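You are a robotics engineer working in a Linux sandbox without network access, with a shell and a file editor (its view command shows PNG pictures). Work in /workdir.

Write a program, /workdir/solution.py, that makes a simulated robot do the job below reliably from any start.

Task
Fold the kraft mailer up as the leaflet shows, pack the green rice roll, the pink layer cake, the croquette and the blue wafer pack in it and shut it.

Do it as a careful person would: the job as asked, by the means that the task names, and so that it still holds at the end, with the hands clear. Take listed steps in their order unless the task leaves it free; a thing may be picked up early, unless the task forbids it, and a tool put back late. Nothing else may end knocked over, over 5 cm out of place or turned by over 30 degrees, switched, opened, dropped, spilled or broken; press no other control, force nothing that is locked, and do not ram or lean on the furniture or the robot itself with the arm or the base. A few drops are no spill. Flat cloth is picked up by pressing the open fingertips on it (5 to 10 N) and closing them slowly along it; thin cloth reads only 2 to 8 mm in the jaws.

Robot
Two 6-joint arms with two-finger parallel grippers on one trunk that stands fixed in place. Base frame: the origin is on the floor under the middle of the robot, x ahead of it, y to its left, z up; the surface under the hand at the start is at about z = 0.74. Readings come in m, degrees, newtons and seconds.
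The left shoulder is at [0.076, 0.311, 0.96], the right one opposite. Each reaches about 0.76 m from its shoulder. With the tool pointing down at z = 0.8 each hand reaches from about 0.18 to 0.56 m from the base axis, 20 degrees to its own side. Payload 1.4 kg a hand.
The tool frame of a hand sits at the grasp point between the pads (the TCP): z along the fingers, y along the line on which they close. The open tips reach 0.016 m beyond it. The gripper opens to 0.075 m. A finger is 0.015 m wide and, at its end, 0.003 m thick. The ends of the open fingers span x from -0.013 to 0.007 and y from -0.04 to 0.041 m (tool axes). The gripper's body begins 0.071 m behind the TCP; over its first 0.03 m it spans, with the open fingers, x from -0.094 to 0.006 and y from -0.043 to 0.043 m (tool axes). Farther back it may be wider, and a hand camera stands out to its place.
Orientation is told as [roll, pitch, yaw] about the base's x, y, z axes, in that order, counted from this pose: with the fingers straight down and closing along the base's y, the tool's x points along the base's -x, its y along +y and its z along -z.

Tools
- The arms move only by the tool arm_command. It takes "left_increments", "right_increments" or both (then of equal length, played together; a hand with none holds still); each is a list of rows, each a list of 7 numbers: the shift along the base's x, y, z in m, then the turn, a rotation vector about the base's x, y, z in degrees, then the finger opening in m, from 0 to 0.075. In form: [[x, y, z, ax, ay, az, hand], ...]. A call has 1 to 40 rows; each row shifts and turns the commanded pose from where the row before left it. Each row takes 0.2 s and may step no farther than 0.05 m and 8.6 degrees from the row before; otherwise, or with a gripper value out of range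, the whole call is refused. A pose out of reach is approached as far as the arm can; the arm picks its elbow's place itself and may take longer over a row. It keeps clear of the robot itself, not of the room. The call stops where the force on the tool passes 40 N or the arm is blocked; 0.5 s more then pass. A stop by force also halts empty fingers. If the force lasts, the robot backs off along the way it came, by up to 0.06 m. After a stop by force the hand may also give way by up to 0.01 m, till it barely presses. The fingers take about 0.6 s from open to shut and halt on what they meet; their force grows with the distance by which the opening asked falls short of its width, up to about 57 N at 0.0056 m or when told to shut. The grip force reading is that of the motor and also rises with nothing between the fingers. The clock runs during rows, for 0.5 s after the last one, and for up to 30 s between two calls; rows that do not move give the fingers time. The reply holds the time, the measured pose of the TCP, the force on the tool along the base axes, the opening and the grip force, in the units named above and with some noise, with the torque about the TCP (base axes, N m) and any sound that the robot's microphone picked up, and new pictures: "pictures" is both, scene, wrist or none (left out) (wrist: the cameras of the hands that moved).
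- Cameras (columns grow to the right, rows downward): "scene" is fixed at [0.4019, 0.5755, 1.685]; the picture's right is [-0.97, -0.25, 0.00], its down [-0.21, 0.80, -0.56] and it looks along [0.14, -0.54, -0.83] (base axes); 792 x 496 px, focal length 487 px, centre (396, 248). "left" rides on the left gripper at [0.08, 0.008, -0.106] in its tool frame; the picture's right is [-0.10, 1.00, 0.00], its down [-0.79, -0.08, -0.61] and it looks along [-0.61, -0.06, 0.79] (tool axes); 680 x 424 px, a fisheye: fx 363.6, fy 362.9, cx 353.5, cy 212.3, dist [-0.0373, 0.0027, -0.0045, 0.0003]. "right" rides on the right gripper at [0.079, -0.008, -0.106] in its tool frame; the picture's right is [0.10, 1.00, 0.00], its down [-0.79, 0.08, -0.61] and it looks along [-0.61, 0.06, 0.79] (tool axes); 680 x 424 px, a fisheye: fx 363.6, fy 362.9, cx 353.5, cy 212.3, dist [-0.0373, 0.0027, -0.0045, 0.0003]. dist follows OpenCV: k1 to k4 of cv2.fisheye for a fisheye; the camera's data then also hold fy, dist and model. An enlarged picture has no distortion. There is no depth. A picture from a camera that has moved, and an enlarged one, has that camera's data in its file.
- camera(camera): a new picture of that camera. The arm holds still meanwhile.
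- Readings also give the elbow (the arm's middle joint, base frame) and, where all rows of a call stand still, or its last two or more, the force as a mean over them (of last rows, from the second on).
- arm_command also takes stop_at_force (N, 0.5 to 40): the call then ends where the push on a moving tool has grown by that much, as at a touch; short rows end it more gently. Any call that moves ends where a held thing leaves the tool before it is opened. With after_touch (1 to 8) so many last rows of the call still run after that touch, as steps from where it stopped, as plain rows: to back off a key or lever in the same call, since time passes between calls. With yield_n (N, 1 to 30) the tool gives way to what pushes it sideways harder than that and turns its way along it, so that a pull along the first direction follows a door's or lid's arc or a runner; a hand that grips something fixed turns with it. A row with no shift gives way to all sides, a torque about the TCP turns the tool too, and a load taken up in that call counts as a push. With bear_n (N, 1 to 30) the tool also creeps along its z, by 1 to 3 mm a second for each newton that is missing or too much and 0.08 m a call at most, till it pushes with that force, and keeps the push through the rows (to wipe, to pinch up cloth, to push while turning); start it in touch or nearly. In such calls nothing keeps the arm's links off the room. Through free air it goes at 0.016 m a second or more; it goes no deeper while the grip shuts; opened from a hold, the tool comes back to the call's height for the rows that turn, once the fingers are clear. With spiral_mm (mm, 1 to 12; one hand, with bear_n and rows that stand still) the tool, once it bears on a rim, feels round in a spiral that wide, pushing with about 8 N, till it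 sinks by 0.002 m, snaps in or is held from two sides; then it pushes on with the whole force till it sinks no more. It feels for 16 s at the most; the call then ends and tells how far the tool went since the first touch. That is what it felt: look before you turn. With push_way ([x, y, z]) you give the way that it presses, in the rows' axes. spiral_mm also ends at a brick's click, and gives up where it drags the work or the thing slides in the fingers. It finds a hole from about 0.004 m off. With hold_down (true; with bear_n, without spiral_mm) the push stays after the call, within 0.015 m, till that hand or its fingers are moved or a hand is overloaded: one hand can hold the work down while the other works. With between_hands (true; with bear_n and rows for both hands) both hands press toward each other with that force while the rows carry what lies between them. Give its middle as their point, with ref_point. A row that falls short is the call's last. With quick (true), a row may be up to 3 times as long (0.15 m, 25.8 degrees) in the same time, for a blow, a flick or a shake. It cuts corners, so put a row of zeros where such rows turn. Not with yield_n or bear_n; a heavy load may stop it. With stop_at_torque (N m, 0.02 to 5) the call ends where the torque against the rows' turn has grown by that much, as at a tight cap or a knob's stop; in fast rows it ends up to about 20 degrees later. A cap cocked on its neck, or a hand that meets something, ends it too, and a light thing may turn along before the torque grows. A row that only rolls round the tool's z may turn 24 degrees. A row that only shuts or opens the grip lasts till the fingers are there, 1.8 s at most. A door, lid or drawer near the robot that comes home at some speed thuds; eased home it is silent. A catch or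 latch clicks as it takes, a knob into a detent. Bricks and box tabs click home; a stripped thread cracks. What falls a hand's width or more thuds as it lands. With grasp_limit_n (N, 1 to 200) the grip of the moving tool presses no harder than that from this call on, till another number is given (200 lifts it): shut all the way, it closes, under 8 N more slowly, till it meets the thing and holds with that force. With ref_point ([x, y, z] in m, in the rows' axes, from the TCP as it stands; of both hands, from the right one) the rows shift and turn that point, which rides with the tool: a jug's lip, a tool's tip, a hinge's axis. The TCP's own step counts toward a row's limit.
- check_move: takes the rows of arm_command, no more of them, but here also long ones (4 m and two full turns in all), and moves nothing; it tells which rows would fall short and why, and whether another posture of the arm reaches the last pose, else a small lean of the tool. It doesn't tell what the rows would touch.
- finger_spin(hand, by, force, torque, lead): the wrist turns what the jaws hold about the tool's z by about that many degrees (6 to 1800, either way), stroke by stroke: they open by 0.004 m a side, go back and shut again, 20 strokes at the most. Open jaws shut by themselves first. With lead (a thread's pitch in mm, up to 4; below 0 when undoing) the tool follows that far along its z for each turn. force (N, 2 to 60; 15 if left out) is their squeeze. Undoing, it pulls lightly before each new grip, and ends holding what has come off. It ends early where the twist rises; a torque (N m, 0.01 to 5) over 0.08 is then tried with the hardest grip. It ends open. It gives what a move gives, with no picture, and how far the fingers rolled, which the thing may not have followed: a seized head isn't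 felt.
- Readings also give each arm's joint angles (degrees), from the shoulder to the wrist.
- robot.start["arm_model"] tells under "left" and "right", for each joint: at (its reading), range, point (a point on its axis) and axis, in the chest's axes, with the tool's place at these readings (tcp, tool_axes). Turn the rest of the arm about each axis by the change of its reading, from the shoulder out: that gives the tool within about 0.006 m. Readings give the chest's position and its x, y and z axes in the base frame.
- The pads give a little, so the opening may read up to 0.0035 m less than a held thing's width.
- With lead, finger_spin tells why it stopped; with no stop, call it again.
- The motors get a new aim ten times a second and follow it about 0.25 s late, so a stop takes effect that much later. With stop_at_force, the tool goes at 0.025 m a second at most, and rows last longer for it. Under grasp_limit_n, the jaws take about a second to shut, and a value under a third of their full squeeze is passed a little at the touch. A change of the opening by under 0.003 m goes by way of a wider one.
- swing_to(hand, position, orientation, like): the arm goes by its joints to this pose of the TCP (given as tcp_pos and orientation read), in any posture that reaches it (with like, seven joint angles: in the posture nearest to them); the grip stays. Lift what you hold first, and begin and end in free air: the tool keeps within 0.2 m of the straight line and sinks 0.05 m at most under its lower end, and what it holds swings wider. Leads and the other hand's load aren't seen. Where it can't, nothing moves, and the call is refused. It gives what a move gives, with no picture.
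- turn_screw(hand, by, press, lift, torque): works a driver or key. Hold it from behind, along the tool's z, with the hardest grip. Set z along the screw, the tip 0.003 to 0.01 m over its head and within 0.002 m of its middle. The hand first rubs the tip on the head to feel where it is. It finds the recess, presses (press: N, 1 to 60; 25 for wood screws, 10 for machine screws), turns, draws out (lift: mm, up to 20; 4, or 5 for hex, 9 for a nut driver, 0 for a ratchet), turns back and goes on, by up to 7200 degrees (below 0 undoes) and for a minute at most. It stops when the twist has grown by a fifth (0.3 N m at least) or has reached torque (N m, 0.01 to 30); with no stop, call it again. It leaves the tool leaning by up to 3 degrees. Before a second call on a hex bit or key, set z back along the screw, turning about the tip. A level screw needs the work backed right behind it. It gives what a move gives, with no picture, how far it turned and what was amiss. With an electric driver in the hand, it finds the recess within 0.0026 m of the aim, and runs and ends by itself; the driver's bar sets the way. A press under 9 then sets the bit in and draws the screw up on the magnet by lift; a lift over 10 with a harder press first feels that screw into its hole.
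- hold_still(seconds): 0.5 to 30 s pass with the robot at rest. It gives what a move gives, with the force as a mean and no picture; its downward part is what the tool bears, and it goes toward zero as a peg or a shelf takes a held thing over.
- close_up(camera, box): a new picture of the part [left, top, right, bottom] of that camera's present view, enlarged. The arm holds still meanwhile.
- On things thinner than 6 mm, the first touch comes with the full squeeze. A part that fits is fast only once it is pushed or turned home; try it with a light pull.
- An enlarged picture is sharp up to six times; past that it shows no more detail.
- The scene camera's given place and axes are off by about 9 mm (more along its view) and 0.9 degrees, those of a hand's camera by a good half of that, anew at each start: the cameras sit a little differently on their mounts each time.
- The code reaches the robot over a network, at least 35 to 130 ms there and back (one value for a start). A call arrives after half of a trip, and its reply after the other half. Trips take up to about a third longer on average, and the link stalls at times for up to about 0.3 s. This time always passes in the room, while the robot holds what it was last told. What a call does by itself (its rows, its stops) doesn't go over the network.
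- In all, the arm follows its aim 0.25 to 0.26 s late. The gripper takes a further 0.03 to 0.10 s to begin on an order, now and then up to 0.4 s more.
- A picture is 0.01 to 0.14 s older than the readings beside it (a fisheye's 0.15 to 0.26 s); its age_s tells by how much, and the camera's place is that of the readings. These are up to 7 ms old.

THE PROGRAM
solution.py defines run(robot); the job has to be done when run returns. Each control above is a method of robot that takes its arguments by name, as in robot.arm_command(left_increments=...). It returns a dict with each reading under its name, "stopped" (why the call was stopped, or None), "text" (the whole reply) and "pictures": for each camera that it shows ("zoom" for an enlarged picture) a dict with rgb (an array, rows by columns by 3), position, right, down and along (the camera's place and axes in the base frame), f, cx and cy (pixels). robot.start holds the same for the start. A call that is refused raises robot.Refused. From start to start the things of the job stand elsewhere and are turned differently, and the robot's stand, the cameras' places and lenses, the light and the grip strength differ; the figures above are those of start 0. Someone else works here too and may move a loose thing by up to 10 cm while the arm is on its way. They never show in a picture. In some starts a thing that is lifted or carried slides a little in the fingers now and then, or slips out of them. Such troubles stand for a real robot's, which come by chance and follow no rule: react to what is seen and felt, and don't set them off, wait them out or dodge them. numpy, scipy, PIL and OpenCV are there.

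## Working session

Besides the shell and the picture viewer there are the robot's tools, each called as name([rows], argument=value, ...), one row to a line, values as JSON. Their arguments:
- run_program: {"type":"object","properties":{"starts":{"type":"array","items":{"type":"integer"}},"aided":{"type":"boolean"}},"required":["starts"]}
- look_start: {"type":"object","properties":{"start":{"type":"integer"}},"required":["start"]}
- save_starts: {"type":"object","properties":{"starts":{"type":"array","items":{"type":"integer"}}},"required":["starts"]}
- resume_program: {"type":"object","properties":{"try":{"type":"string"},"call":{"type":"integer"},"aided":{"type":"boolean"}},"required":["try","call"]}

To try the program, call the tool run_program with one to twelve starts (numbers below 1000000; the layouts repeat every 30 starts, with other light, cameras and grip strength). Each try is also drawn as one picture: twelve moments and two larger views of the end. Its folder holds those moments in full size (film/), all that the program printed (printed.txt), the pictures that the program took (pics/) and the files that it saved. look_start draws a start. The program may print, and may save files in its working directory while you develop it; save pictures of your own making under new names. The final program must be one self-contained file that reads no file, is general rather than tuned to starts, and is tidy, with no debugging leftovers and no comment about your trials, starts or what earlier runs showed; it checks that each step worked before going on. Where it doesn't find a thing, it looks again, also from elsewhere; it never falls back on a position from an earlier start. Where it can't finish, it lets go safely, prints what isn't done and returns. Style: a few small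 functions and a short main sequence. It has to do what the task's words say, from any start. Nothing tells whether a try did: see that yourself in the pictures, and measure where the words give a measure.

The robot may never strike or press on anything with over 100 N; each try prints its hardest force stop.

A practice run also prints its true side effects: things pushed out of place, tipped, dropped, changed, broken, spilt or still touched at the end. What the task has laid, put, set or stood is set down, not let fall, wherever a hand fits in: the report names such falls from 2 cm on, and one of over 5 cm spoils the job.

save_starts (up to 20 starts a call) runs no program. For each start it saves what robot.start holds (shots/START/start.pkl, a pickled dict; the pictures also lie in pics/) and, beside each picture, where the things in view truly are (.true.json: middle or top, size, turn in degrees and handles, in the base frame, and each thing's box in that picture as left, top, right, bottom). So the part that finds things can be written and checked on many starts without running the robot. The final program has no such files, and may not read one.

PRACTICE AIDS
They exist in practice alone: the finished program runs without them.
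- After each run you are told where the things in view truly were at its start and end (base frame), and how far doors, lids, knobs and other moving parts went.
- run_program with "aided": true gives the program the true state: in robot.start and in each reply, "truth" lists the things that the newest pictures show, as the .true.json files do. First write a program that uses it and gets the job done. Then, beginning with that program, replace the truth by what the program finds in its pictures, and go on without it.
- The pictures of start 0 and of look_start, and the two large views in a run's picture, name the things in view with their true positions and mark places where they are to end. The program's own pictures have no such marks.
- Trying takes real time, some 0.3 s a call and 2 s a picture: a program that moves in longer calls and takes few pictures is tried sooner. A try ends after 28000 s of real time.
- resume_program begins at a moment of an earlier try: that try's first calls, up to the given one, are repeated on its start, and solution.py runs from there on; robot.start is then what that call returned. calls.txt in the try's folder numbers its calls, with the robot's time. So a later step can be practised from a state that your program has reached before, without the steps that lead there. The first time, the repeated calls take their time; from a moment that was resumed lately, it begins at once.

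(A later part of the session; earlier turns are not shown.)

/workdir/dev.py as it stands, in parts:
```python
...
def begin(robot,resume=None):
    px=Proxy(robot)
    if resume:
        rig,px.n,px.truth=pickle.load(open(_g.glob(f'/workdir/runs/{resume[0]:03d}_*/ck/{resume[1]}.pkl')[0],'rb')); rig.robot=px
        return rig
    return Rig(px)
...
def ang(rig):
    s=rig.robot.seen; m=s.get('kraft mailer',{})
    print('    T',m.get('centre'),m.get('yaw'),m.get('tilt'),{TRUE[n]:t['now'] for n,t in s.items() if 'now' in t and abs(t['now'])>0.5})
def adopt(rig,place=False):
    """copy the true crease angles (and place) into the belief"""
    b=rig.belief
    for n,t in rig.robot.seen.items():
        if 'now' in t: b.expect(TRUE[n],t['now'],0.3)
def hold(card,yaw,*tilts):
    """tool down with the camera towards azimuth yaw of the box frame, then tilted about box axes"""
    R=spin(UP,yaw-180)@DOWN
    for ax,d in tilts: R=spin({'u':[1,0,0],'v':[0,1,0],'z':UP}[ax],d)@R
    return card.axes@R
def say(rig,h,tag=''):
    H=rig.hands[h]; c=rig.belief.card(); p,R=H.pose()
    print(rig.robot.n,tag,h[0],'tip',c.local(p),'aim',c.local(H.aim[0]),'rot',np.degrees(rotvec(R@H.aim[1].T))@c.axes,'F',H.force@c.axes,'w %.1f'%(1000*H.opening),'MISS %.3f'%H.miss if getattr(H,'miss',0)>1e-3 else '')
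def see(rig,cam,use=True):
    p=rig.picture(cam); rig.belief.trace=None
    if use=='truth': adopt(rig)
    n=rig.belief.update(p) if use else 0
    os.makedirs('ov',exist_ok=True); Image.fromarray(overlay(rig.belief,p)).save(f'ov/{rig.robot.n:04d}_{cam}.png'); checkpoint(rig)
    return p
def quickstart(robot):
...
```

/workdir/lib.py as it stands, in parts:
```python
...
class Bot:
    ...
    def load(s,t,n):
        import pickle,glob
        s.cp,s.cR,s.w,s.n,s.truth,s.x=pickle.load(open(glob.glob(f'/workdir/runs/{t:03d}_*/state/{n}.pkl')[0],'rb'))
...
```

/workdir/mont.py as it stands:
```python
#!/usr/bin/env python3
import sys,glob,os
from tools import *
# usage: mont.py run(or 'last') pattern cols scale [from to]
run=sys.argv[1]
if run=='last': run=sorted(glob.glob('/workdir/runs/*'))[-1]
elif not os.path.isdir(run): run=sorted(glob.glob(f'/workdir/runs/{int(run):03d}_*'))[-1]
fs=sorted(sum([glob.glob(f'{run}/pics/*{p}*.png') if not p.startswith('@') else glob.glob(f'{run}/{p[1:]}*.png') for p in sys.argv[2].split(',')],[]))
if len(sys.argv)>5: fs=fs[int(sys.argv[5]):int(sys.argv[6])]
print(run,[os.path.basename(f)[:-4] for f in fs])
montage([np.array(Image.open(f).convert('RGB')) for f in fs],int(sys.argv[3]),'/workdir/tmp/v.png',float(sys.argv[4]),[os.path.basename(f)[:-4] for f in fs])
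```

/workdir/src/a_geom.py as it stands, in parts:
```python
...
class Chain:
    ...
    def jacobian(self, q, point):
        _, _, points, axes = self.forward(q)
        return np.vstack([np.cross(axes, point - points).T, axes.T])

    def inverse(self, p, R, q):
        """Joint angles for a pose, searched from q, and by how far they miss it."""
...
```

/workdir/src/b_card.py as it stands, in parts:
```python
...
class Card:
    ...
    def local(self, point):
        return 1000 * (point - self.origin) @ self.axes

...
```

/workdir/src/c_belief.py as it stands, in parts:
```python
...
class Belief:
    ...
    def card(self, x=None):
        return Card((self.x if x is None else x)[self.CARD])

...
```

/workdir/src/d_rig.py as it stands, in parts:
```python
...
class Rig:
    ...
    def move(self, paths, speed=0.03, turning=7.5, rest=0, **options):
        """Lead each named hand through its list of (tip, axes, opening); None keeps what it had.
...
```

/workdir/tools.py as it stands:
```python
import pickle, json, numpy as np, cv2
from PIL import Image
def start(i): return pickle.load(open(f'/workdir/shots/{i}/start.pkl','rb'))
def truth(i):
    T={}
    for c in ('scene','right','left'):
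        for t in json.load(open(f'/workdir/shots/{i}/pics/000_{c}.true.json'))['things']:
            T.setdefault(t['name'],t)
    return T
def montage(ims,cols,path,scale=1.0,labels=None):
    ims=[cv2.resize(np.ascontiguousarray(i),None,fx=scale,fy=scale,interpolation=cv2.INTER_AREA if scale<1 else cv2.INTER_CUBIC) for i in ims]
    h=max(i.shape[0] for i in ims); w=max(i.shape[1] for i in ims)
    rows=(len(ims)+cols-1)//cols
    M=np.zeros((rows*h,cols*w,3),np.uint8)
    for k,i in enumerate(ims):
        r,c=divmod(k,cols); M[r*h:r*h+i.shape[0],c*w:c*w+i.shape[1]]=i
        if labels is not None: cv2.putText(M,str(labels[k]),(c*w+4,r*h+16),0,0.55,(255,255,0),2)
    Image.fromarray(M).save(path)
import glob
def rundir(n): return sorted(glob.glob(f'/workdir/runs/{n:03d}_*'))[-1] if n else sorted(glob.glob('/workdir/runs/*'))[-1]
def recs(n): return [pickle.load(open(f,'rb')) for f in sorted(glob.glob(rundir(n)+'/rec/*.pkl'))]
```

View /workdir/start0/pics/000_scene.png

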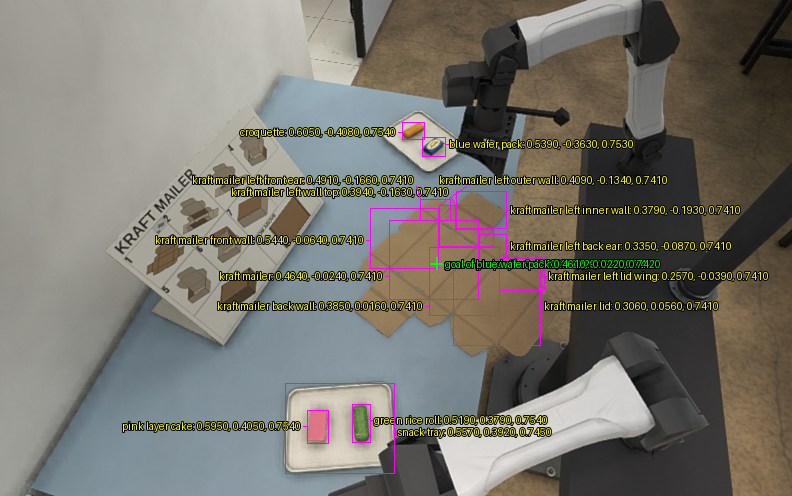

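```bash
cd /workdir; ls runs/013_start15 runs/013_start15/pics runs/013_start15/film; cat runs/013_start15/printed.txt | cut -c1-250; cat shots/15/pics/000_scene.true.json | head -c 5000
```

```text
runs/013_start15:
calls.txt
ck
film
film.png
ov
pics
printed.txt
rec
solution.py

runs/013_start15/film:
00_0s.png
01_0s.png
02_6s.png
03_6s.png
04_6s.png
05_12s.png
06_12s.png
07_19s.png
08_19s.png
09_19s.png
10_20s.png
11_20s.png

runs/013_start15/pics:
008_right.json
008_right.png
010_right.json
010_right.png
013_right.json
013_right.png
016_right.json
016_right.png
018_right.json
018_right.png
020_right.json
020_right.png
022_right.json
022_right.png
025_right.json
025_right.png
027_right.json
027_right.png
7 (-52, -24, -1, 0.075) r tip [ 37.7 -90.3  -3.4] aim [ 35.  -89.5 -24.7] rot [ 0.3 -1.7  0.1] F [-2.4  5.4  9. ] w 74.8 
    T [0.432, 0.084, 0.741] -72.0 0 {}
9 (-53, -24, -1, 0.066) r tip [ 36.8 -88.   -3.7] aim [ 35.  -86.  -24.6] rot [ 0.3 -1.5 -0. ] F [ 1.4 -4.9  8.1] w 66.1 
10 (-55, -24, -1, 0.056) r tip [ 34.9 -81.   -3.9] aim [ 35.  -83.  -24.5] rot [ 0.7 -1.2  0.1] F [ 1.1 -2.9  7.2] w 56.0 
    T [0.445, 0.086, 0.741] -73.0 0 {}
12 (-55, -24, 3, 0.054) r tip [ 34.8 -76.5  -2.5] aim [ 35.  -82.  -22.6] rot [ 1.8 -0.7 -0.1] F [ 2.  -5.1  7.7] w 54.1 
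    T [0.448, 0.089, 0.741] -73.0 0 {}
14 (-55, -24, 7, 0.052) r tip [ 35.2 -75.6  -1. ] aim [ 35.  -80.8 -20.8] rot [ 1.4 -0.3 -0. ] F [ 2.3 -4.4  6.8] w 51.4 
    T [0.448, 0.089, 0.741] -73.0 0 {}
16 (-55, -20, 14, 0.05) r tip [ 35.8 -76.1   2.3] aim [ 35.  -79.3 -14. ] rot [ 1.  -0.5 -0.1] F [ 3.2 -5.1  5.5] w 50.2 
    T [0.448, 0.089, 0.741] -73.0 0 {}
18 (-55, -16, 14, 0.035) r tip [ 35.4 -73.2   1.4] aim [ 35.  -72.  -11.8] rot [ 0.  -0.4 -0.1] F [ 2.6 -6.   4.1] w 35.1 
    T [0.444, 0.088, 0.741] -73.0 0 {}
20 (-55, -10, 14, 0.02) r tip [ 22.4 -42.8  -1.4] aim [ 35.  -64.7  -7.6] rot [ 5.4  2.5 -0.2] F [ 4.3 -7.7  4.2] w 19.9 
    T [0.458, 0.105, 0.741] -72.0 0 {}
22 (-55, -6, 10, 0.01) r tip [ 36.2 -60.6  -7.8] aim [ 35.  -59.9  -5.1] rot [-0.3 -0.2 -0.2] F [-7.2 11.9 -2.9] w 9.7 
    T [0.449, 0.096, 0.741] -71.0 0 {}
{"time_s": 0.0, "things": [{"name": "kraft mailer", "centre": [0.432, 0.083, 0.741], "size": [0.183, 0.116, 0.002], "yaw": -72.0, "tilt": 0, "foot_top_z": [0.74, 0.742], "box": [364, 241, 467, 335]}, {"name": "green rice roll", "centre": [0.443, 0.393, 0.754], "size": [0.066, 0.028, 0.021], "yaw": -84.0, "tilt": 0, "foot_top_z": [0.744, 0.765], "box": [257, 398, 303, 451]}, {"name": "kraft mailer inside", "top": [0.436, 0.085, 0.742], "size": [0.144, 0.09], "yaw": -72.0}, {"name": "pink layer cake", "centre": [0.523, 0.396, 0.754], "size": [0.054, 0.032, 0.02], "yaw": -93.0, "tilt": 0, "foot_top_z": [0.744, 0.764], "box": [200, 373, 252, 423]}, {"name": "croquette", "centre": [0.41, -0.343, 0.754], "size": [0.066, 0.027, 0.021], "yaw": 159.0, "tilt": 0, "foot_top_z": [0.744, 0.765], "box": [524, 146, 556, 166]}, {"name": "blue wafer pack", "centre": [0.385, -0.419, 0.753], "size": [0.061, 0.032, 0.018], "yaw": 168.0, "tilt": 0, "foot_top_z": [0.744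, 0.762], "box": [548, 133, 584, 153]}, {"name": "kraft mailer left outer wall", "centre": [0.394, 0.2, 0.741], "moves": "turns", "axis": [0.95, 0.31, 0.0], "pivot": [0.404, 0.171, 0.741], "now": -0.0, "shut_open": [90.0, 0.0], "box": [352, 321, 448, 370]}, {"name": "kraft mailer left front ear", "centre": [0.313, 0.166, 0.741], "handles": [[0.311, 0.186, 0.741]], "moves": "turns", "axis": [0.95, 0.31, 0.0], "pivot": [0.319, 0.141, 0.741], "now": -0.0, "shut_open": [90.0, 0.0], "box": [444, 334, 492, 369]}, {"name": "kraft mailer left wall top", "centre": [0.384, 0.232, 0.741], "moves": "turns", "axis": [0.95, 0.31, 0.0], "pivot": [0.384, 0.23, 0.741], "now": 0.0, "shut_open": [90.0, 0.0], "box": [353, 354, 438, 371]}, {"name": "kraft mailer left inner wall", "centre": [0.374, 0.263, 0.741], "handles": [[0.366, 0.285, 0.741]], "moves": "turns", "axis": [0.95, 0.31, 0.0], "pivot": [0.383, 0.234, 0.741], "now": 0.0, "shut_open": [90.0, 0.0], "box": [343, 356, 438, 409]}, {"name": "kraft mailer right front ear", "centre": [0.384, -0.053, 0.741], "handles": [[0.394, -0.071, 0.741]], "moves": "turns", "axis": [-0.95, -0.31, 0.0], "pivot": [0.374, -0.029, 0.741], "now": -0.0, "shut_open": [90.0, 0.0], "box": [468, 233, 505, 259]}, {"name": "kraft mailer front wall", "centre": [0.348, 0.056, 0.741], "moves": "turns", "axis": [-0.31, 0.95, 0.0], "pivot": [0.377, 0.066, 0.741], "now": 0.0, "shut_open": [90.0, 0.0], "box": [448, 253, 506, 342]}, {"name": "kraft mailer left back ear", "centre": [0.48, 0.22, 0.741], "handles": [[0.47, 0.238, 0.741]], "moves": "turns", "axis": [0.95, 0.31, 0.0], "pivot": [0.489, 0.196, 0.741], "now": 0.0, "shut_open": [90.0, 0.0], "box": [318, 312, 363, 347]}, {"name": "kraft mailer back wall", "centre": [0.517, 0.111, 0.741], "moves": "turns", "axis":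 [0.31, -0.95, 0.0], "pivot": [0.487, 0.101, 0.741], "now": -0.0, "shut_open": [90.0, 0.0], "box": [321, 237, 393, 320]}, {"name": "kraft mailer right wall top", "centre": [0.48, -0.065, 0.741], "moves": "turns", "axis": [-0.95, -0.31, 0.0], "pivot": [0.479, -0.063, 0.741], "now": 0.0, "shut_open": [90.0, 0.0], "box": [403, 218, 470, 229]}, {"name": "kraft mailer right inner wall", "centre": [0.49, -0.096, 0.741], "handles": [[0.497, -0.118, 0.741]], "moves": "turns", "axis": [-0.95, -0.31, 0.0], "pivot": [0.481, -0.067, 0.741], "now": 0.0, "shut_open": [90.0, 0.0], "box": [404, 201, 473, 227]}]}
```

```bash
cd /workdir; python3 mont.py 13 right 3 0.6; python3 - <<'E'
import json
T=json.load(open('/workdir/shots/15/pics/000_scene.true.json'))['things']
for t in T:
    if 'now' in t: print(t['name'],t.get('shut_open'),t.get('handles'),[k for k in t if k not in('name','centre','moves','axis','pivot','now','shut_open','box','handles')])
E
ls pics start0 start0/pics
```

```text
/workdir/runs/013_start15 ['008_right', '010_right', '013_right', '016_right', '018_right', '020_right', '022_right', '025_right', '027_right']
kraft mailer left outer wall [90.0, 0.0] None []
kraft mailer left front ear [90.0, 0.0] [[0.311, 0.186, 0.741]] []
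kraft mailer left wall top [90.0, 0.0] None []
kraft mailer left inner wall [90.0, 0.0] [[0.366, 0.285, 0.741]] []
kraft mailer right front ear [90.0, 0.0] [[0.394, -0.071, 0.741]] []
kraft mailer front wall [90.0, 0.0] None []
kraft mailer left back ear [90.0, 0.0] [[0.47, 0.238, 0.741]] []
kraft mailer back wall [90.0, 0.0] None []
kraft mailer right wall top [90.0, 0.0] None []
kraft mailer right inner wall [90.0, 0.0] [[0.497, -0.118, 0.741]] []
pics:

start0:
pics

start0/pics:
000_left.json
000_left.png
000_right.json
000_right.png
000_scene.json
000_scene.png
```

View /workdir/tmp/v.png

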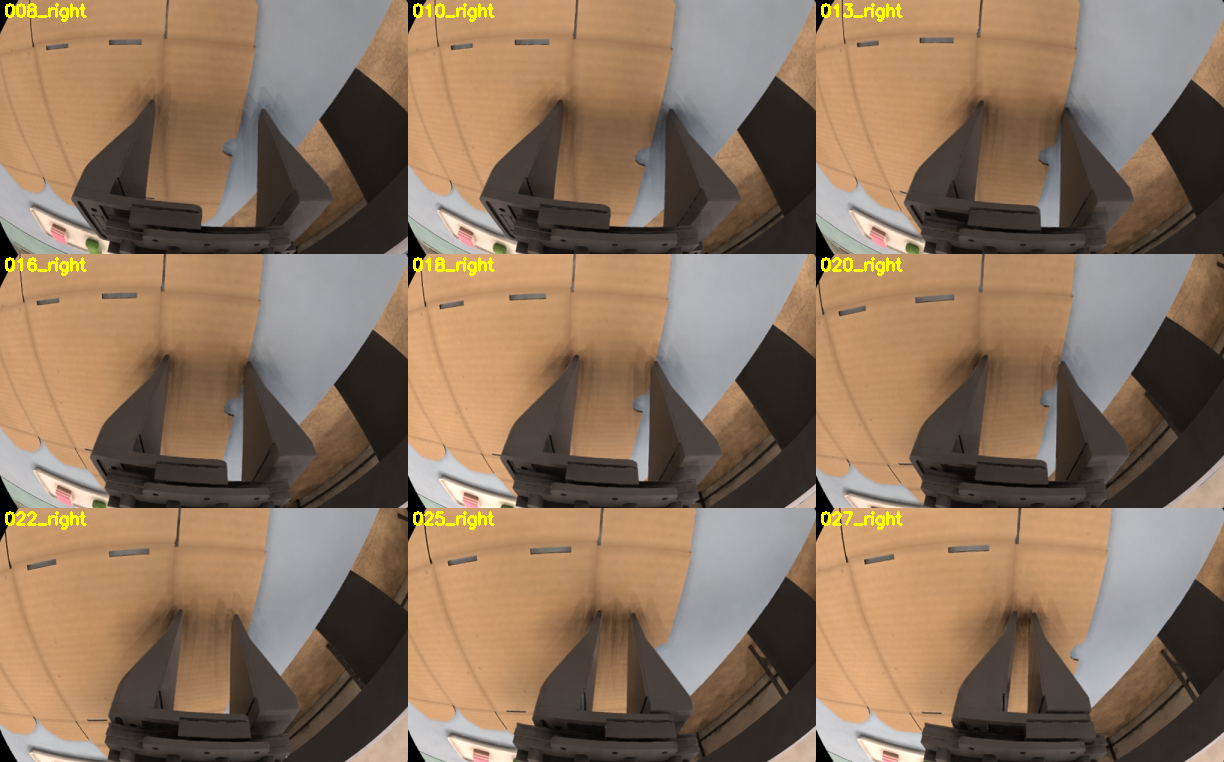

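```bash
cd /workdir; cat > solution.py <<'E'
import sys
sys.path.insert(0,'/workdir')
from dev import *
def run(robot):
    rig=begin(robot,(12,6)); h='right'; B=rig.belief.card()
    def pose(vA,zA,roll,w,u=35):
        R=hold(B,0,('u',-roll)); y=R[:,1]*np.sign(R[:,1]@B.axes[:,1])
        return B.at(u,vA,zA)-y*w/2,R,w
    def G(*a,pic=False,**k):
        rig.move({h:[pose(*x) for x in a]},**k); say(rig,h,a[-1])
        if pic: see(rig,h,False); ang(rig)
    G((-50,-24,-1,0.075))
    G((-50,-24,-1,0.066),(-51,-24,0,0.063),(-52,-24,2,0.060),(-53,-24,4,0.057),(-54,-24,6,0.054),(-55,-24,8,0.051),(-56,-24,10,0.048),pic=True)
    G((-57,-22,13,0.044),pic=True)
    G((-57,-22,13,0.06),(-57,10,13,0.075),pic=True)
E
```

```text
(no output)
```

resume_program(try="012_start15", call=6, aided=true)

```text
start 15: the program ran to its end; ended at 12 s after 7 calls; force stops 0; side effects: none; picture: runs/014_start15/film.png
truly, at the start (base frame, m): kraft mailer middle [0.432, 0.083, 0.741], turned -72.0 degrees; green rice roll middle [0.443, 0.393, 0.754], turned -84.0 degrees; kraft mailer inside top [0.436, 0.085, 0.742], turned -72.0 degrees; pink layer cake middle [0.523, 0.396, 0.754], turned -93.0 degrees; croquette middle [0.41, -0.343, 0.754], turned 159.0 degrees; blue wafer pack middle [0.385, -0.419, 0.753], turned 168.0 degrees; kraft mailer left outer wall middle [0.394, 0.2, 0.741], turned to -0.0 degrees (shut 90.0, open 0.0); kraft mailer left front ear middle [0.313, 0.166, 0.741], turned to -0.0 degrees (shut 90.0, open 0.0); kraft mailer left wall top middle [0.384, 0.232, 0.741], turned to 0.0 degrees (shut 90.0, open 0.0); kraft mailer left inner wall middle [0.374, 0.263, 0.741], turned to 0.0 degrees (shut 90.0, open 0.0); kraft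 mailer right front ear middle [0.384, -0.053, 0.741], turned to -0.0 degrees (shut 90.0, open 0.0); kraft mailer front wall middle [0.348, 0.056, 0.741], turned to 0.0 degrees (shut 90.0, open 0.0); kraft mailer left back ear middle [0.48, 0.22, 0.741], turned to 0.0 degrees (shut 90.0, open 0.0); kraft mailer back wall middle [0.517, 0.111, 0.741], turned to -0.0 degrees (shut 90.0, open 0.0); kraft mailer right wall top middle [0.48, -0.065, 0.741], turned to 0.0 degrees (shut 90.0, open 0.0); kraft mailer right inner wall middle [0.49, -0.096, 0.741], turned to 0.0 degrees (shut 90.0, open 0.0)
truly, at the end (base frame, m): kraft mailer middle [0.44, 0.087, 0.741], turned -70.0 degrees; green rice roll middle [0.443, 0.393, 0.754], turned -84.0 degrees; kraft mailer inside top [0.444, 0.088, 0.742], turned -70.0 degrees; pink layer cake middle [0.523, 0.396, 0.754], turned -93.0 degrees; croquette middle [0.41, -0.343, 0.754], turned 159.0 degrees; blue wafer pack middle [0.385, -0.419, 0.753], turned 168.0 degrees; kraft mailer front wall middle [0.356, 0.057, 0.741], turned to 0.1 degrees (shut 90.0, open 0.0); kraft mailer right front ear middle [0.396, -0.051, 0.741], turned to 0.0 degrees (shut 90.0, open 0.0); kraft mailer right outer wall middle [0.481, -0.029, 0.741], turned to 0.0 degrees (shut 90.0, open 0.0); kraft mailer left front ear middle [0.319, 0.166, 0.741], turned to 0.0 degrees (shut 90.0, open 0.0); kraft mailer right wall top middle [0.492, -0.06, 0.741], turned to -0.0 degrees (shut 90.0, open 0.0); kraft mailer right inner wall middle [0.504, -0.091, 0.741], turned to -0.0 degrees (shut 90.0, open 0.0); kraft mailer left outer wall middle [0.398, 0.203, 0.741], turned to 0.0 degrees (shut 90.0, open 0.0); kraft mailer back wall middle [0.524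, 0.117, 0.741], turned to -0.1 degrees (shut 90.0, open 0.0); kraft mailer right back ear middle [0.561, 0.008, 0.741], turned to 0.2 degrees (shut 90.0, open 0.0); kraft mailer left wall top middle [0.387, 0.234, 0.741], turned to 0.0 degrees (shut 90.0, open 0.0)
truly, parts that move: kraft mailer left outer wall turns from 90 (shut) to 0 (open) degrees: -0 at the start, -0 to -0 on the way, 0 at the end; kraft mailer left front ear turns from 90 (shut) to 0 (open) degrees: -0 at the start, -0 to -0 on the way, 0 at the end; kraft mailer left wall top turns from 90 (shut) to 0 (open) degrees: 0 at the start, 0 to 0 on the way, 0 at the end; kraft mailer left inner wall turns from 90 (shut) to 0 (open) degrees: 0 at the start, 0 to 0 on the way, 0 at the end; kraft mailer right front ear turns from 90 (shut) to 0 (open) degrees: -0 at the start, -0 to -0 on the way, 0 at the end; kraft mailer front wall turns from 90 (shut) to 0 (open) degrees: 0 at the start, 0 to 0.1 on the way, 0.1 at the end; kraft mailer left back ear turns from 90 (shut) to 0 (open) degrees: 0 at the start, 0 to 0 on the way, 0 at the end; kraft mailer back wall turns from 90 (shut) to 0 (open) degrees: -0 at the start, -0.1 to -0 on the way, -0.1 at the end
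7 (-50, -24, -1, 0.075) r tip [ 36.7 -88.8  -4.1] aim [ 35.  -87.5 -24.7] rot [ 0.2 -1.1 -0. ] F [ 2.4 -1.5 10.2] w 75.1 
8 (-56, -24, 10, 0.048) r tip [ 35.  -79.5   0.5] aim [ 35.  -79.6 -19.8] rot [ 0.4 -0.5  0. ] F [ 3.3 -7.3  6. ] w 47.4 
    T [0.437, 0.088, 0.741] -70.0 0 {}
10 (-57, -22, 13, 0.044) r tip [ 35.1 -79.2   1.7] aim [ 35.  -78.4 -17.1] rot [ 0.2 -0.5 -0.2] F [ 3.3 -5.4  5.3] w 44.2 
    T [0.436, 0.088, 0.741] -70.0 0 {}
12 (-57, 10, 13, 0.075) r tip [  38.9 -100.1   12.4] aim [ 35.  -93.5  18.4] rot [-1.4 -1.  -0.1] F [ 3.  -3.  -2.2] w 74.8 
    T [0.44, 0.087, 0.741] -70.0 0 {}
```

```bash
cd /workdir; cat runs/007_start15/solution.py; cut -c1-200 runs/007_start15/printed.txt | head -60; python3 - <<'E'
from tools import *
import numpy as np
seen={}
for i in range(30):
    T=truth(i); m=T['kraft mailer']; a=np.radians(m['yaw']); R=np.array([[np.cos(a),-np.sin(a)],[np.sin(a),np.cos(a)]])
    for n,t in T.items():
        if 'handles' in t and n not in seen:
            seen[n]=1; print(n,t.get('shut_open'),[((np.array(h[:2])-m['centre'][:2])@R*1000).round() for h in t['handles']])
E
```

```text
import sys,time,os
sys.path.insert(0,'/workdir')
from lib import *
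def run(robot):
    b=Bot(robot); B=Box(0.432,0.083,-72)
    RL=B.T(180,(0,-25,0)); RR=B.T(0,(10,0,0))
    b.cp={'left':tip(B.P(-70,20,-10),RL),'right':tip(B.P(30,-135,-10),RR)}; b.cR={'left':RL,'right':RR}; b.n=8
    def R(v,z,vv=0.03,**k):
        b.move(right=[(tip(B.P(30,v,z),RR),RR,0.0)],v=vv,**k); print(b.n,v,z,np.round(B.loc(b.p['right']+0.016*b.R['right'][:,2]),1),np.round(B.R.T@b.F['right'],1))
    R(-135,3); R(-115,3); R(-105,3); R(-100,3); R(-95,3,pictures='wrist'); ang(b)
    R(-95,8); R(-95,12,pictures='wrist'); ang(b)
    R(-95,20,pictures='wrist'); ang(b)
    R(-90,30,pictures='wrist'); ang(b)
    R(-80,35,pictures='wrist'); ang(b)
    R(-60,40,pictures='wrist'); ang(b)
    R(-125,40,pictures='wrist'); ang(b)
    R(-125,40); R(-125,40,hold=5);R(-125,40,hold=10)
9 -135 3 [  30.1 -134.9    7.6] [ 1.5 -3.6  2.5]
10 -115 3 [  31.6 -130.4    6.4] [ 3.6 -5.8  2.7]
11 -105 3 [  32.  -119.2    6.4] [ 4.3 -9.1  5.4]
12 -100 3 [  32.1 -119.     6.5] [ 1.1 -5.4  2.8]
13 -95 3 [  33.  -118.     6.3] [ 5.2 -8.9  4.7]
    [0.434, 0.083, 0.741] -71.0 0 {}
14 -95 8 [  37.5 -112.7    7.4] [ 1.7 -5.2 -0.5]
15 -95 12 [  38.8 -111.3    8.3] [ 1.7 -4.2  0.5]
    [0.44, 0.083, 0.741] -69.0 0 {'fw': 1.0}
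16 -95 20 [  38.5 -110.9    9.9] [ 0.7 -1.9 -1.7]
    [0.44, 0.083, 0.741] -69.0 0 {'fw': 2.0}
17 -90 30 [ 29.8 -93.4  26.3] [-0.1 -1.9 -0.2]
    [0.44, 0.083, 0.741] -69.0 0 {'fw': 1.1}
18 -80 35 [ 28.4 -81.1  37.4] [ 2. -4.  0.]
    [0.44, 0.083, 0.741] -69.0 0 {'fw': 1.1}
19 -60 40 [ 28.9 -66.3  40.1] [ 5.  -8.   1.4]
    [0.44, 0.083, 0.741] -69.0 0 {'fw': 1.1}
20 -125 40 [  31.2 -130.2   36.9] [-2.9  4.8 -1. ]
    [0.44, 0.083, 0.741] -69.0 0 {'fw': 1.1}
21 -125 40 [  31.7 -131.2   36.2] [-1.4  2.5 -0.4]
22 -125 40 [  31.6 -131.3   36.2] [-0.9  2.7 -1. ]
23 -125 40 [  31.6 -131.4   36.2] [-0.6  2.3 -0.5]
kraft mailer left inner wall [90.0, 0.0] [array([-212.,   -1.])]
kraft mailer left back ear [90.0, 0.0] [array([-135.,   83.])]
kraft mailer left front ear [90.0, 0.0] [array([-134.,  -84.])]
kraft mailer left lid wing [90.0, 0.0] [array([-130.,  190.])]
kraft mailer right inner wall [90.0, 0.0] [array([211.,   1.])]
kraft mailer right front ear [90.0, 0.0] [array([135., -83.])]
kraft mailer right back ear [90.0, 0.0] [array([135.,  83.])]
kraft mailer right lid wing [90.0, 0.0] [array([129., 191.])]
kraft mailer tuck flap [90.0, 0.0] [array([ -1., 281.])]
```

```bash
cd /workdir; cat >> dev.py <<'E'
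def zoom(rig,h,side=0,half=30):
    H=rig.hands[h]; x=353.5+side*(H.opening/2+0.0016)/0.142*363+(-6 if h=='left' else 6); y=170
    return rig.robot.close_up(camera=h,box=[int(x-half*1.6),int(y-half),int(x+half*1.6),int(y+half)])
def retruth(rig,cam):
    """look, and put the card where the truth says (mm rounding only)"""
    see(rig,cam,False); adopt(rig); ang(rig)
E
cat > solution.py <<'E'
import sys
sys.path.insert(0,'/workdir')
from dev import *
def run(robot):
    rig=quickstart(robot); B=rig.belief.card(); h='right'
    RL=hold(B,-90,('v',-20),('u',-10))
    def pose(vB,zB,tilt,w,u=45):
        R=hold(B,0,('u',tilt)); y=R[:,1]*np.sign(R[:,1]@B.axes[:,1])
        return B.at(u,vB,zB)+y*w/2,R,w
    rig.move({'left':[(B.at(-20,15,70),RL,0.075)],h:[pose(-135,70,20,0.03)]})
    see(rig,'left'); see(rig,'right'); B=rig.belief.card(); print(B.origin*1000,B.yaw)
    rig.move({'left':[(B.at(-20,15,10),hold(B,-90,('u',-10)),0.075)],h:[pose(-135,12,20,0.03)]})
    say(rig,'left'); say(rig,'right')
    rig.move({'left':[(B.at(-20,15,-25),None,None)]}); say(rig,'left')
    see(rig,'right',False); zoom(rig,h,1); zoom(rig,h,-1)
    def G(*a,pic=False,**k):
        rig.move({h:[pose(*x) for x in a]},**k); say(rig,h,a[-1])
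        if pic: see(rig,h,False); ang(rig); zoom(rig,h,1)
    for z in (6,3,0,-3,-6): G((-130,z,20,0.03))
    G((-120,-4,20,0.03),pic=True)
    G((-110,-4,20,0.03),pic=True)
    G((-105,-4,20,0.03),pic=True)
    G((-105,3,20,0.03),pic=True)
    G((-105,8,20,0.03),pic=True)
    G((-105,13,20,0.03),pic=True)
E
```

```text
(no output)
```

run_program(starts=[15], aided=true)

```text
start 15: the program ran to its end; ended at 20 s after 34 calls; force stops 0; side effects: order box is still touched; picture: runs/015_start15/film.png
truly, at the start (base frame, m): kraft mailer middle [0.432, 0.083, 0.741], turned -72.0 degrees; green rice roll middle [0.443, 0.393, 0.754], turned -84.0 degrees; kraft mailer inside top [0.436, 0.085, 0.742], turned -72.0 degrees; pink layer cake middle [0.523, 0.396, 0.754], turned -93.0 degrees; croquette middle [0.41, -0.343, 0.754], turned 159.0 degrees; blue wafer pack middle [0.385, -0.419, 0.753], turned 168.0 degrees; kraft mailer left outer wall middle [0.394, 0.2, 0.741], turned to -0.0 degrees (shut 90.0, open 0.0); kraft mailer left front ear middle [0.313, 0.166, 0.741], turned to -0.0 degrees (shut 90.0, open 0.0); kraft mailer left wall top middle [0.384, 0.232, 0.741], turned to 0.0 degrees (shut 90.0, open 0.0); kraft mailer left inner wall middle [0.374, 0.263, 0.741], turned to 0.0 degrees (shut 90.0, open 0.0); kraft mailer right front ear middle [0.384, -0.053, 0.741], turned to -0.0 degrees (shut 90.0, open 0.0); kraft mailer front wall middle [0.348, 0.056, 0.741], turned to 0.0 degrees (shut 90.0, open 0.0); kraft mailer left back ear middle [0.48, 0.22, 0.741], turned to 0.0 degrees (shut 90.0, open 0.0); kraft mailer back wall middle [0.517, 0.111, 0.741], turned to -0.0 degrees (shut 90.0, open 0.0);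 kraft mailer right wall top middle [0.48, -0.065, 0.741], turned to 0.0 degrees (shut 90.0, open 0.0); kraft mailer right inner wall middle [0.49, -0.096, 0.741], turned to 0.0 degrees (shut 90.0, open 0.0)
truly, at the end (base frame, m): kraft mailer middle [0.432, 0.083, 0.741], turned -72.0 degrees; green rice roll middle [0.443, 0.393, 0.754], turned -84.0 degrees; kraft mailer inside top [0.436, 0.085, 0.742], turned -72.0 degrees; pink layer cake middle [0.523, 0.396, 0.754], turned -93.0 degrees; croquette middle [0.41, -0.343, 0.754], turned 159.0 degrees; blue wafer pack middle [0.385, -0.419, 0.753], turned 168.0 degrees; kraft mailer front wall middle [0.348, 0.056, 0.741], turned to -0.0 degrees (shut 90.0, open 0.0); kraft mailer back wall middle [0.517, 0.111, 0.741], turned to 0.0 degrees (shut 90.0, open 0.0); kraft mailer right front ear middle [0.384, -0.053, 0.741], turned to 0.0 degrees (shut 90.0, open 0.0); kraft mailer left outer wall middle [0.394, 0.2, 0.741], turned to 0.0 degrees (shut 90.0, open 0.0); kraft mailer left back ear middle [0.48, 0.22, 0.741], turned to 0.0 degrees (shut 90.0, open 0.0); kraft mailer right outer wall middle [0.47, -0.034, 0.741], turned to 0.0 degrees (shut 90.0, open 0.0); kraft mailer left wall top middle [0.384, 0.232, 0.741], turned to -0.0 degrees (shut 90.0, open 0.0); kraft mailer left front ear middle [0.313, 0.166, 0.741], turned to 0.0 degrees (shut 90.0, open 0.0); kraft mailer right back ear middle [0.551, 0.001, 0.741], turned to 0.0 degrees (shut 90.0, open 0.0); kraft mailer right wall top middle [0.48, -0.065, 0.741], turned to -0.0 degrees (shut 90.0, open 0.0)
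truly, parts that move: kraft mailer left outer wall turns from 90 (shut) to 0 (open) degrees: -0 at the start, -0 to -0 on the way, 0 at the end; kraft mailer left front ear turns from 90 (shut) to 0 (open) degrees: -0 at the start, -0 to -0 on the way, 0 at the end; kraft mailer left wall top turns from 90 (shut) to 0 (open) degrees: 0 at the start, 0 to 0 on the way, -0 at the end; kraft mailer left inner wall turns from 90 (shut) to 0 (open) degrees: 0 at the start, 0 to 0 on the way, 0 at the end; kraft mailer right front ear turns from 90 (shut) to 0 (open) degrees: -0 at the start, -0 to -0 on the way, 0 at the end; kraft mailer front wall turns from 90 (shut) to 0 (open) degrees: 0 at the start, 0 to 0 on the way, -0 at the end; kraft mailer left back ear turns from 90 (shut) to 0 (open) degrees: 0 at the start, 0 to 0 on the way, 0 at the end; kraft mailer back wall turns from 90 (shut) to 0 (open) degrees: -0 at the start, -0 to -0 on the way, 0 at the end
left True 198
right True 178
[430.3  82.8 740. ] -72.12313702933015
7  l tip [-20.9  14.4  10.6] aim [-20.  15.  10.] rot [ 0.  -0.2 -0.3] F [-6.4 -7.9  2.3] w 74.9 
7  r tip [  45.4 -121.9   16.9] aim [  45.  -120.9   17.1] rot [-0.1 -0.4  0.2] F [ 1.  -0.3  2.8] w 30.1 
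8  l tip [-18.8  15.7  -0.7] aim [-20.  15. -25.] rot [ 0.  -0.7 -0.1] F [-7.6 -5.5 11.4] w 74.8 
12 (-130, 6, 20, 0.03) r tip [  44.5 -113.9   11.9] aim [  45.  -115.9   11.1] rot [ 0.1 -0.1  0. ] F [-4.5  3.  -2.2] w 30.1 
13 (-130, 3, 20, 0.03) r tip [  43.5 -113.1   10.1] aim [  45.  -115.9    8.1] rot [0.7 0.3 0. ] F [-0.4  0.4  2. ] w 30.1 
14 (-130, 0, 20, 0.03) r tip [  44.3 -113.9    7.4] aim [  45.  -115.9    5.1] rot [0.6 0.2 0. ] F [0.3 0.  1.4] w 30.1 
15 (-130, -3, 20, 0.03) r tip [  44.  -114.3    4.9] aim [  45.  -115.9    2.1] rot [0.5 0.1 0.1] F [ 3.5 -4.   2.6] w 30.1 
16 (-130, -6, 20, 0.03) r tip [  44.1 -114.5    4.6] aim [  45.  -115.9   -0.9] rot [0.5 0.1 0.1] F [ 0.4 -1.3  3.9] w 30.1 
17 (-120, -4, 20, 0.03) r tip [  43.6 -111.2    5. ] aim [  45.  -105.9    1.1] rot [-0.9 -0.3  0.3] F [ 2.6 -5.4  3.4] w 30.3 
    T [0.432, 0.083, 0.741] -72.0 0 {}
20 (-110, -4, 20, 0.03) r tip [  44.5 -107.     4.5] aim [ 45.  -95.9   1.1] rot [-2.1 -0.4  0.5] F [ 1.4 -6.   5.1] w 30.3 
    T [0.432, 0.083, 0.741] -72.0 0 {}
23 (-105, -4, 20, 0.03) r tip [  44.  -104.2    4.2] aim [ 45.  -90.9   1.1] rot [-2.6 -0.5  0.5] F [ 0.8 -6.1  5. ] w 30.3 
    T [0.432, 0.083, 0.741] -72.0 0 {}
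26 (-105, 3, 20, 0.03) r tip [  45.9 -103.8    3.7] aim [ 45.  -90.9   8.1] rot [-2.8 -0.7  0.3] F [ 0.9 -3.8 -2.8] w 30.4 
    T [0.432, 0.083, 0.741] -72.0 0 {}
29 (-105, 8, 20, 0.03) r tip [ 45.7 -96.4  12.3] aim [ 45.  -90.9  13.1] rot [-1.5 -0.3  0.1] F [ 2.5 -4.   0.2] w 30.1 
    T [0.432, 0.083, 0.741] -72.0 0 {}
32 (-105, 13, 20, 0.03) r tip [ 43.1 -90.9  18.9] aim [ 45.  -90.9  18.1] rot [-0.3  0.3  0.2] F [-5.5  3.9 -2.8] w 30.1 
    T [0.432, 0.083, 0.741] -72.0 0 {}
```

```bash
cd /workdir; python3 mont.py last zoom 4 0.45; ls runs/015_start15/pics
```

```text
/workdir/runs/015_start15 ['011_zoom', '012_zoom', '021_zoom', '024_zoom', '028_zoom', '031_zoom', '034_zoom', '037_zoom']
000_left.json
000_left.png
000_right.json
000_right.png
000_scene.json
000_scene.png
002_left.json
002_left.png
003_right.json
003_right.png
006_left.json
006_left.png
007_right.json
007_right.png
010_right.json
010_right.png
011_zoom.json
011_zoom.png
012_zoom.json
012_zoom.png
020_right.json
020_right.png
021_zoom.json
021_zoom.png
023_right.json
023_right.png
024_zoom.json
024_zoom.png
027_right.json
027_right.png
028_zoom.json
028_zoom.png
030_right.json
030_right.png
031_zoom.json
031_zoom.png
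033_right.json
033_right.png
034_zoom.json
034_zoom.png
036_right.json
036_right.png
037_zoom.json
037_zoom.png
```

View /workdir/tmp/v.png

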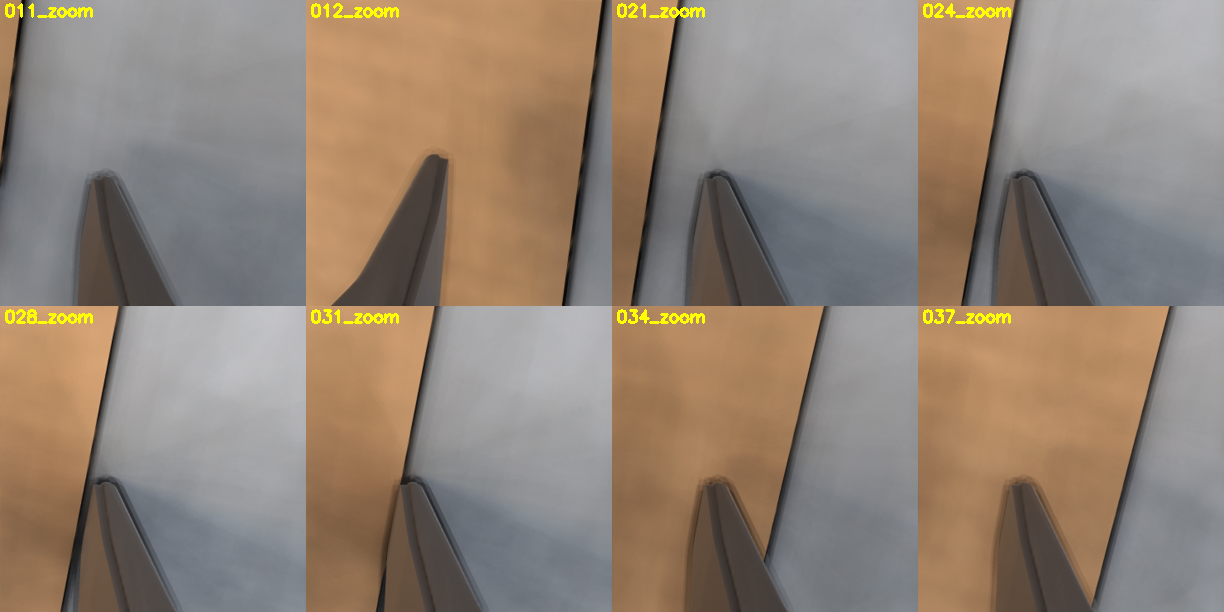

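```bash
cd /workdir; cat > solution.py <<'E'
import sys
sys.path.insert(0,'/workdir')
from dev import *
def run(robot):
    rig=begin(robot,(15,9)); B=rig.belief.card(); h='right'
    def trial(az,tilt,w,over,u=45,lift=14,rows=2):
        def pose(vB,zB):
            R=hold(B,az,('u',tilt)); y=R[:,1]*np.sign(R[:,1]@B.axes[:,1])
            return B.at(u,vB,zB)+(y*w/2 if az==0 else 0)-0.0055*R[:,0],R,w
        rig.move({h:[pose(-135,20),pose(-127,6),pose(-125,-4),pose(-119+over,-3)]})
        H=rig.hands[h]; p0=B.local(H.pose()[0]); F=H.force@B.axes
        rig.move({h:[pose(-119+over,-3+lift*(k+1)/rows) for k in range(rows)]})
        p1=B.local(H.pose()[0])
        see(rig,h,False); s=rig.robot.seen
        print((az,tilt,w,over),p0,F,p1,s['front wall']['now'],s['kraft mailer']['centre'][:2],s['kraft mailer']['yaw'])
        rig.move({h:[pose(-135,20)]})
        return s['front wall']['now']
    for a in [(0,14,0.06,35),(0,10,0,20),(0,15,0,35),(0,30,0,25),(0,45,0,25),(0,60,0,25),(0,45,0.03,25),(0,60,0.03,25),(-70,30,0,25),(-70,42,0,25)]:
        if trial(*a)>3: break
E
```

```text
(no output)
```

resume_program(try="015_start15", call=9, aided=true)

```text
start 15: the program ran to its end; ended at 49 s after 40 calls; force stops 0; side effects: order box is still touched; picture: runs/016_start15/film.png
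truly, at the start (base frame, m): kraft mailer middle [0.432, 0.083, 0.741], turned -72.0 degrees; green rice roll middle [0.443, 0.393, 0.754], turned -84.0 degrees; kraft mailer inside top [0.436, 0.085, 0.742], turned -72.0 degrees; pink layer cake middle [0.523, 0.396, 0.754], turned -93.0 degrees; croquette middle [0.41, -0.343, 0.754], turned 159.0 degrees; blue wafer pack middle [0.385, -0.419, 0.753], turned 168.0 degrees; kraft mailer left outer wall middle [0.394, 0.2, 0.741], turned to -0.0 degrees (shut 90.0, open 0.0); kraft mailer left front ear middle [0.313, 0.166, 0.741], turned to -0.0 degrees (shut 90.0, open 0.0); kraft mailer left wall top middle [0.384, 0.232, 0.741], turned to 0.0 degrees (shut 90.0, open 0.0); kraft mailer left inner wall middle [0.374, 0.263, 0.741], turned to 0.0 degrees (shut 90.0, open 0.0); kraft mailer right front ear middle [0.384, -0.053, 0.741], turned to -0.0 degrees (shut 90.0, open 0.0); kraft mailer front wall middle [0.348, 0.056, 0.741], turned to 0.0 degrees (shut 90.0, open 0.0); kraft mailer left back ear middle [0.48, 0.22, 0.741], turned to 0.0 degrees (shut 90.0, open 0.0); kraft mailer back wall middle [0.517, 0.111, 0.741], turned to -0.0 degrees (shut 90.0, open 0.0); kraft mailer right wall top middle [0.48, -0.065, 0.741], turned to 0.0 degrees (shut 90.0, open 0.0); kraft mailer right inner wall middle [0.49, -0.096, 0.741], turned to 0.0 degrees (shut 90.0, open 0.0)
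truly, at the end (base frame, m): kraft mailer middle [0.437, 0.083, 0.741], turned -70.0 degrees; green rice roll middle [0.443, 0.393, 0.754], turned -84.0 degrees; kraft mailer inside top [0.44, 0.084, 0.742], turned -70.0 degrees; pink layer cake middle [0.523, 0.396, 0.754], turned -93.0 degrees; croquette middle [0.41, -0.343, 0.754], turned 159.0 degrees; blue wafer pack middle [0.385, -0.419, 0.753], turned 168.0 degrees; kraft mailer back wall middle [0.52, 0.113, 0.741], turned to 0.0 degrees (shut 90.0, open 0.0); kraft mailer front wall middle [0.353, 0.053, 0.741], turned to 0.9 degrees (shut 90.0, open 0.0); kraft mailer left outer wall middle [0.395, 0.198, 0.741], turned to 0.1 degrees (shut 90.0, open 0.0); kraft mailer left back ear middle [0.48, 0.22, 0.741], turned to 0.0 degrees (shut 90.0, open 0.0); kraft mailer right front ear middle [0.393, -0.055, 0.741], turned to 0.0 degrees (shut 90.0, open 0.0); kraft mailer left wall top middle [0.384, 0.23, 0.741], turned to -0.0 degrees (shut 90.0, open 0.0); kraft mailer right outer wall middle [0.478, -0.033, 0.741], turned to 0.0 degrees (shut 90.0, open 0.0); kraft mailer left front ear middle [0.315, 0.162, 0.741], turned to -0.0 degrees (shut 90.0, open 0.0); kraft mailer right back ear middle [0.558, 0.004, 0.741], turned to 0.0 degrees (shut 90.0, open 0.0); kraft mailer lid middle [0.603, 0.142, 0.741], turned to -0.0 degrees (shut 90.0, open 0.0)
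truly, parts that move: kraft mailer left outer wall turns from 90 (shut) to 0 (open) degrees: -0 at the start, -0 to 0.1 on the way, 0.1 at the end; kraft mailer left front ear turns from 90 (shut) to 0 (open) degrees: -0 at the start, -0 to -0 on the way, -0 at the end; kraft mailer left wall top turns from 90 (shut) to 0 (open) degrees: 0 at the start, 0 to 0 on the way, -0 at the end; kraft mailer left inner wall turns from 90 (shut) to 0 (open) degrees: 0 at the start, 0 to 0 on the way, 0 at the end; kraft mailer right front ear turns from 90 (shut) to 0 (open) degrees: -0 at the start, -0 to -0 on the way, 0 at the end; kraft mailer front wall turns from 90 (shut) to 0 (open) degrees: 0 at the start, 0 to 1.4 on the way, 0.9 at the end; kraft mailer left back ear turns from 90 (shut) to 0 (open) degrees: 0 at the start, 0 to 0 on the way, 0 at the end; kraft mailer back wall turns from 90 (shut) to 0 (open) degrees: -0 at the start, -0 to -0 on the way, 0 at the end
(0, 14, 0.06, 35) [ 42.7 -85.    2.3] [  5.6 -11.8   4.8] [ 39.8 -65.5  15.4] 1.1 [0.434, 0.083] -71.0
(0, 10, 0, 20) [  38.5 -116.5   -1.7] [-0.2 -5.9  4.2] [  39.5 -110.5    5.1] 0.5 [0.434, 0.083] -71.0
(0, 15, 0, 35) [  39.4 -115.9   -1.5] [  3.1 -11.1   6.8] [  42.8 -114.1   -1.3] 1.4 [0.436, 0.083] -70.0
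(0, 30, 0, 25) [  36.1 -113.8    0.6] [  2.  -14.6  13. ] [  43.1 -114.4   -0.2] 0.9 [0.437, 0.083] -70.0
  ! 26  right hand out of reach, approached as far as the arm can: row 4 (row 4: the arm would meet the robot's body; short by 0.009 m and 0.0 degrees)
(0, 45, 0, 25) [  36.9 -124.7    5.8] [ 0.6 -2.2  1.5] [  35.7 -123.    21.2] 0.9 [0.437, 0.083] -70.0
  ! 29  right hand out of reach, approached as far as the arm can: row 2 (row 2: the arm would meet the robot's body; short by 0.021 m and 0.0 degrees)
  ! 30  right hand out of reach, approached as far as the arm can: row 1 (row 1: the arm would meet the robot's body; short by 0.008 m and 7.0 degrees)
(0, 60, 0, 25) [  34.5 -146.7   27.9] [ 0.9  0.5 -0.6] [  34.8 -147.2   46. ] 0.9 [0.437, 0.083] -70.0
  ! 33  right hand out of reach, approached as far as the arm can: row 1 (row 1: the arm would meet the robot's body; short by 0.016 m and 0.0 degrees)
(0, 45, 0.03, 25) [  33.8 -101.9   36.5] [ 2.2 -2.5  1.6] [  35.9 -102.    50.3] 0.9 [0.437, 0.083] -70.0
(0, 60, 0.03, 25) [  35.2 -104.6   36.4] [ 1.8 -1.8  1. ] [  37.8 -106.2   50.6] 0.9 [0.437, 0.083] -70.0
(-70, 30, 0, 25) [  33.8 -104.9   31.7] [ 1.4 -5.7  1.7] [  33.3 -103.8   46.6] 0.9 [0.437, 0.083] -70.0
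(-70, 42, 0, 25) [  32.9 -105.9   31.5] [ 1.5 -2.8  1.3] [  33.6 -104.3   47.7] 0.9 [0.437, 0.083] -70.0
```

```bash
cd /workdir; cat > tmp/kq.py <<'E'
import sys; sys.path.insert(0,'/workdir')
from dev import *
import dev, glob
D=[];T=[]
for f in sorted(glob.glob('runs/01[2-5]*/ck/*.pkl'))+[f'runs/016_start15/ck/{n}.pkl' for n in (12,16,20,24) if os.path.exists(f'runs/016_start15/ck/{n}.pkl')]:
    rig,n,_=pickle.load(open(f,'rb'))
    for h,H in rig.hands.items():
        q,_=H.chain.inverse(H.tcp,H.tool,H.q); qc,_=H.chain.inverse(*H.told,H.q)
        W=np.r_[H.force,rig.reply[h+'_wrist_torque']]
        tau=H.chain.jacobian(q,H.tcp).T@W
        if np.abs(qc-q).max()<0.2: D.append(qc-q);T.append(tau)
D=np.array(D);T=np.array(T)
for j in range(6):
    k=np.polyfit(D[:,j],T[:,j],1); print(j,k.round(2),'sd',np.std(T[:,j]-np.polyval(k,D[:,j])).round(3),'range',np.degrees(D[:,j]).min().round(2),np.degrees(D[:,j]).max().round(2))
print(rig.hands['right'].chain.points*1000, rig.hands['right'].chain.axes,rig.hands['right'].chain.tcp*1000)
E
python3 tmp/kq.py; ls runs/016_start15/ck
```

```text
0 [-54.4  -0.1] sd 0.331 range -0.92 0.4
1 [-53.2  -0.1] sd 0.879 range -1.16 3.39
2 [-91.3  -0. ] sd 0.88 range -1.4 1.48
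3 [-11.    0.1] sd 1.161 range -4.16 5.13
4 [-13.1  -0.1] sd 0.117 range -1.79 3.07
5 [-18.8  -0.1] sd 0.161 range -1.07 0.58
[[  60.  -299.9  919. ]
 [  77.3 -289.8  959.9]
 [ 134.2 -256.8 1215.6]
 [ 351.4 -130.9 1191.9]
 [ 386.  -110.8 1118.2]
 [ 352.  -130.4 1082.6]] [[ 0.   0.   1. ]
 [-0.5  0.9  0. ]
 [-0.5  0.9  0. ]
 [-0.5  0.9  0. ]
 [-0.9 -0.5 -0. ]
 [ 0.   0.  -1. ]] [ 308.4 -129.4  951.5]
12.pkl
16.pkl
20.pkl
24.pkl
28.pkl
32.pkl
36.pkl
40.pkl
44.pkl
48.pkl
```

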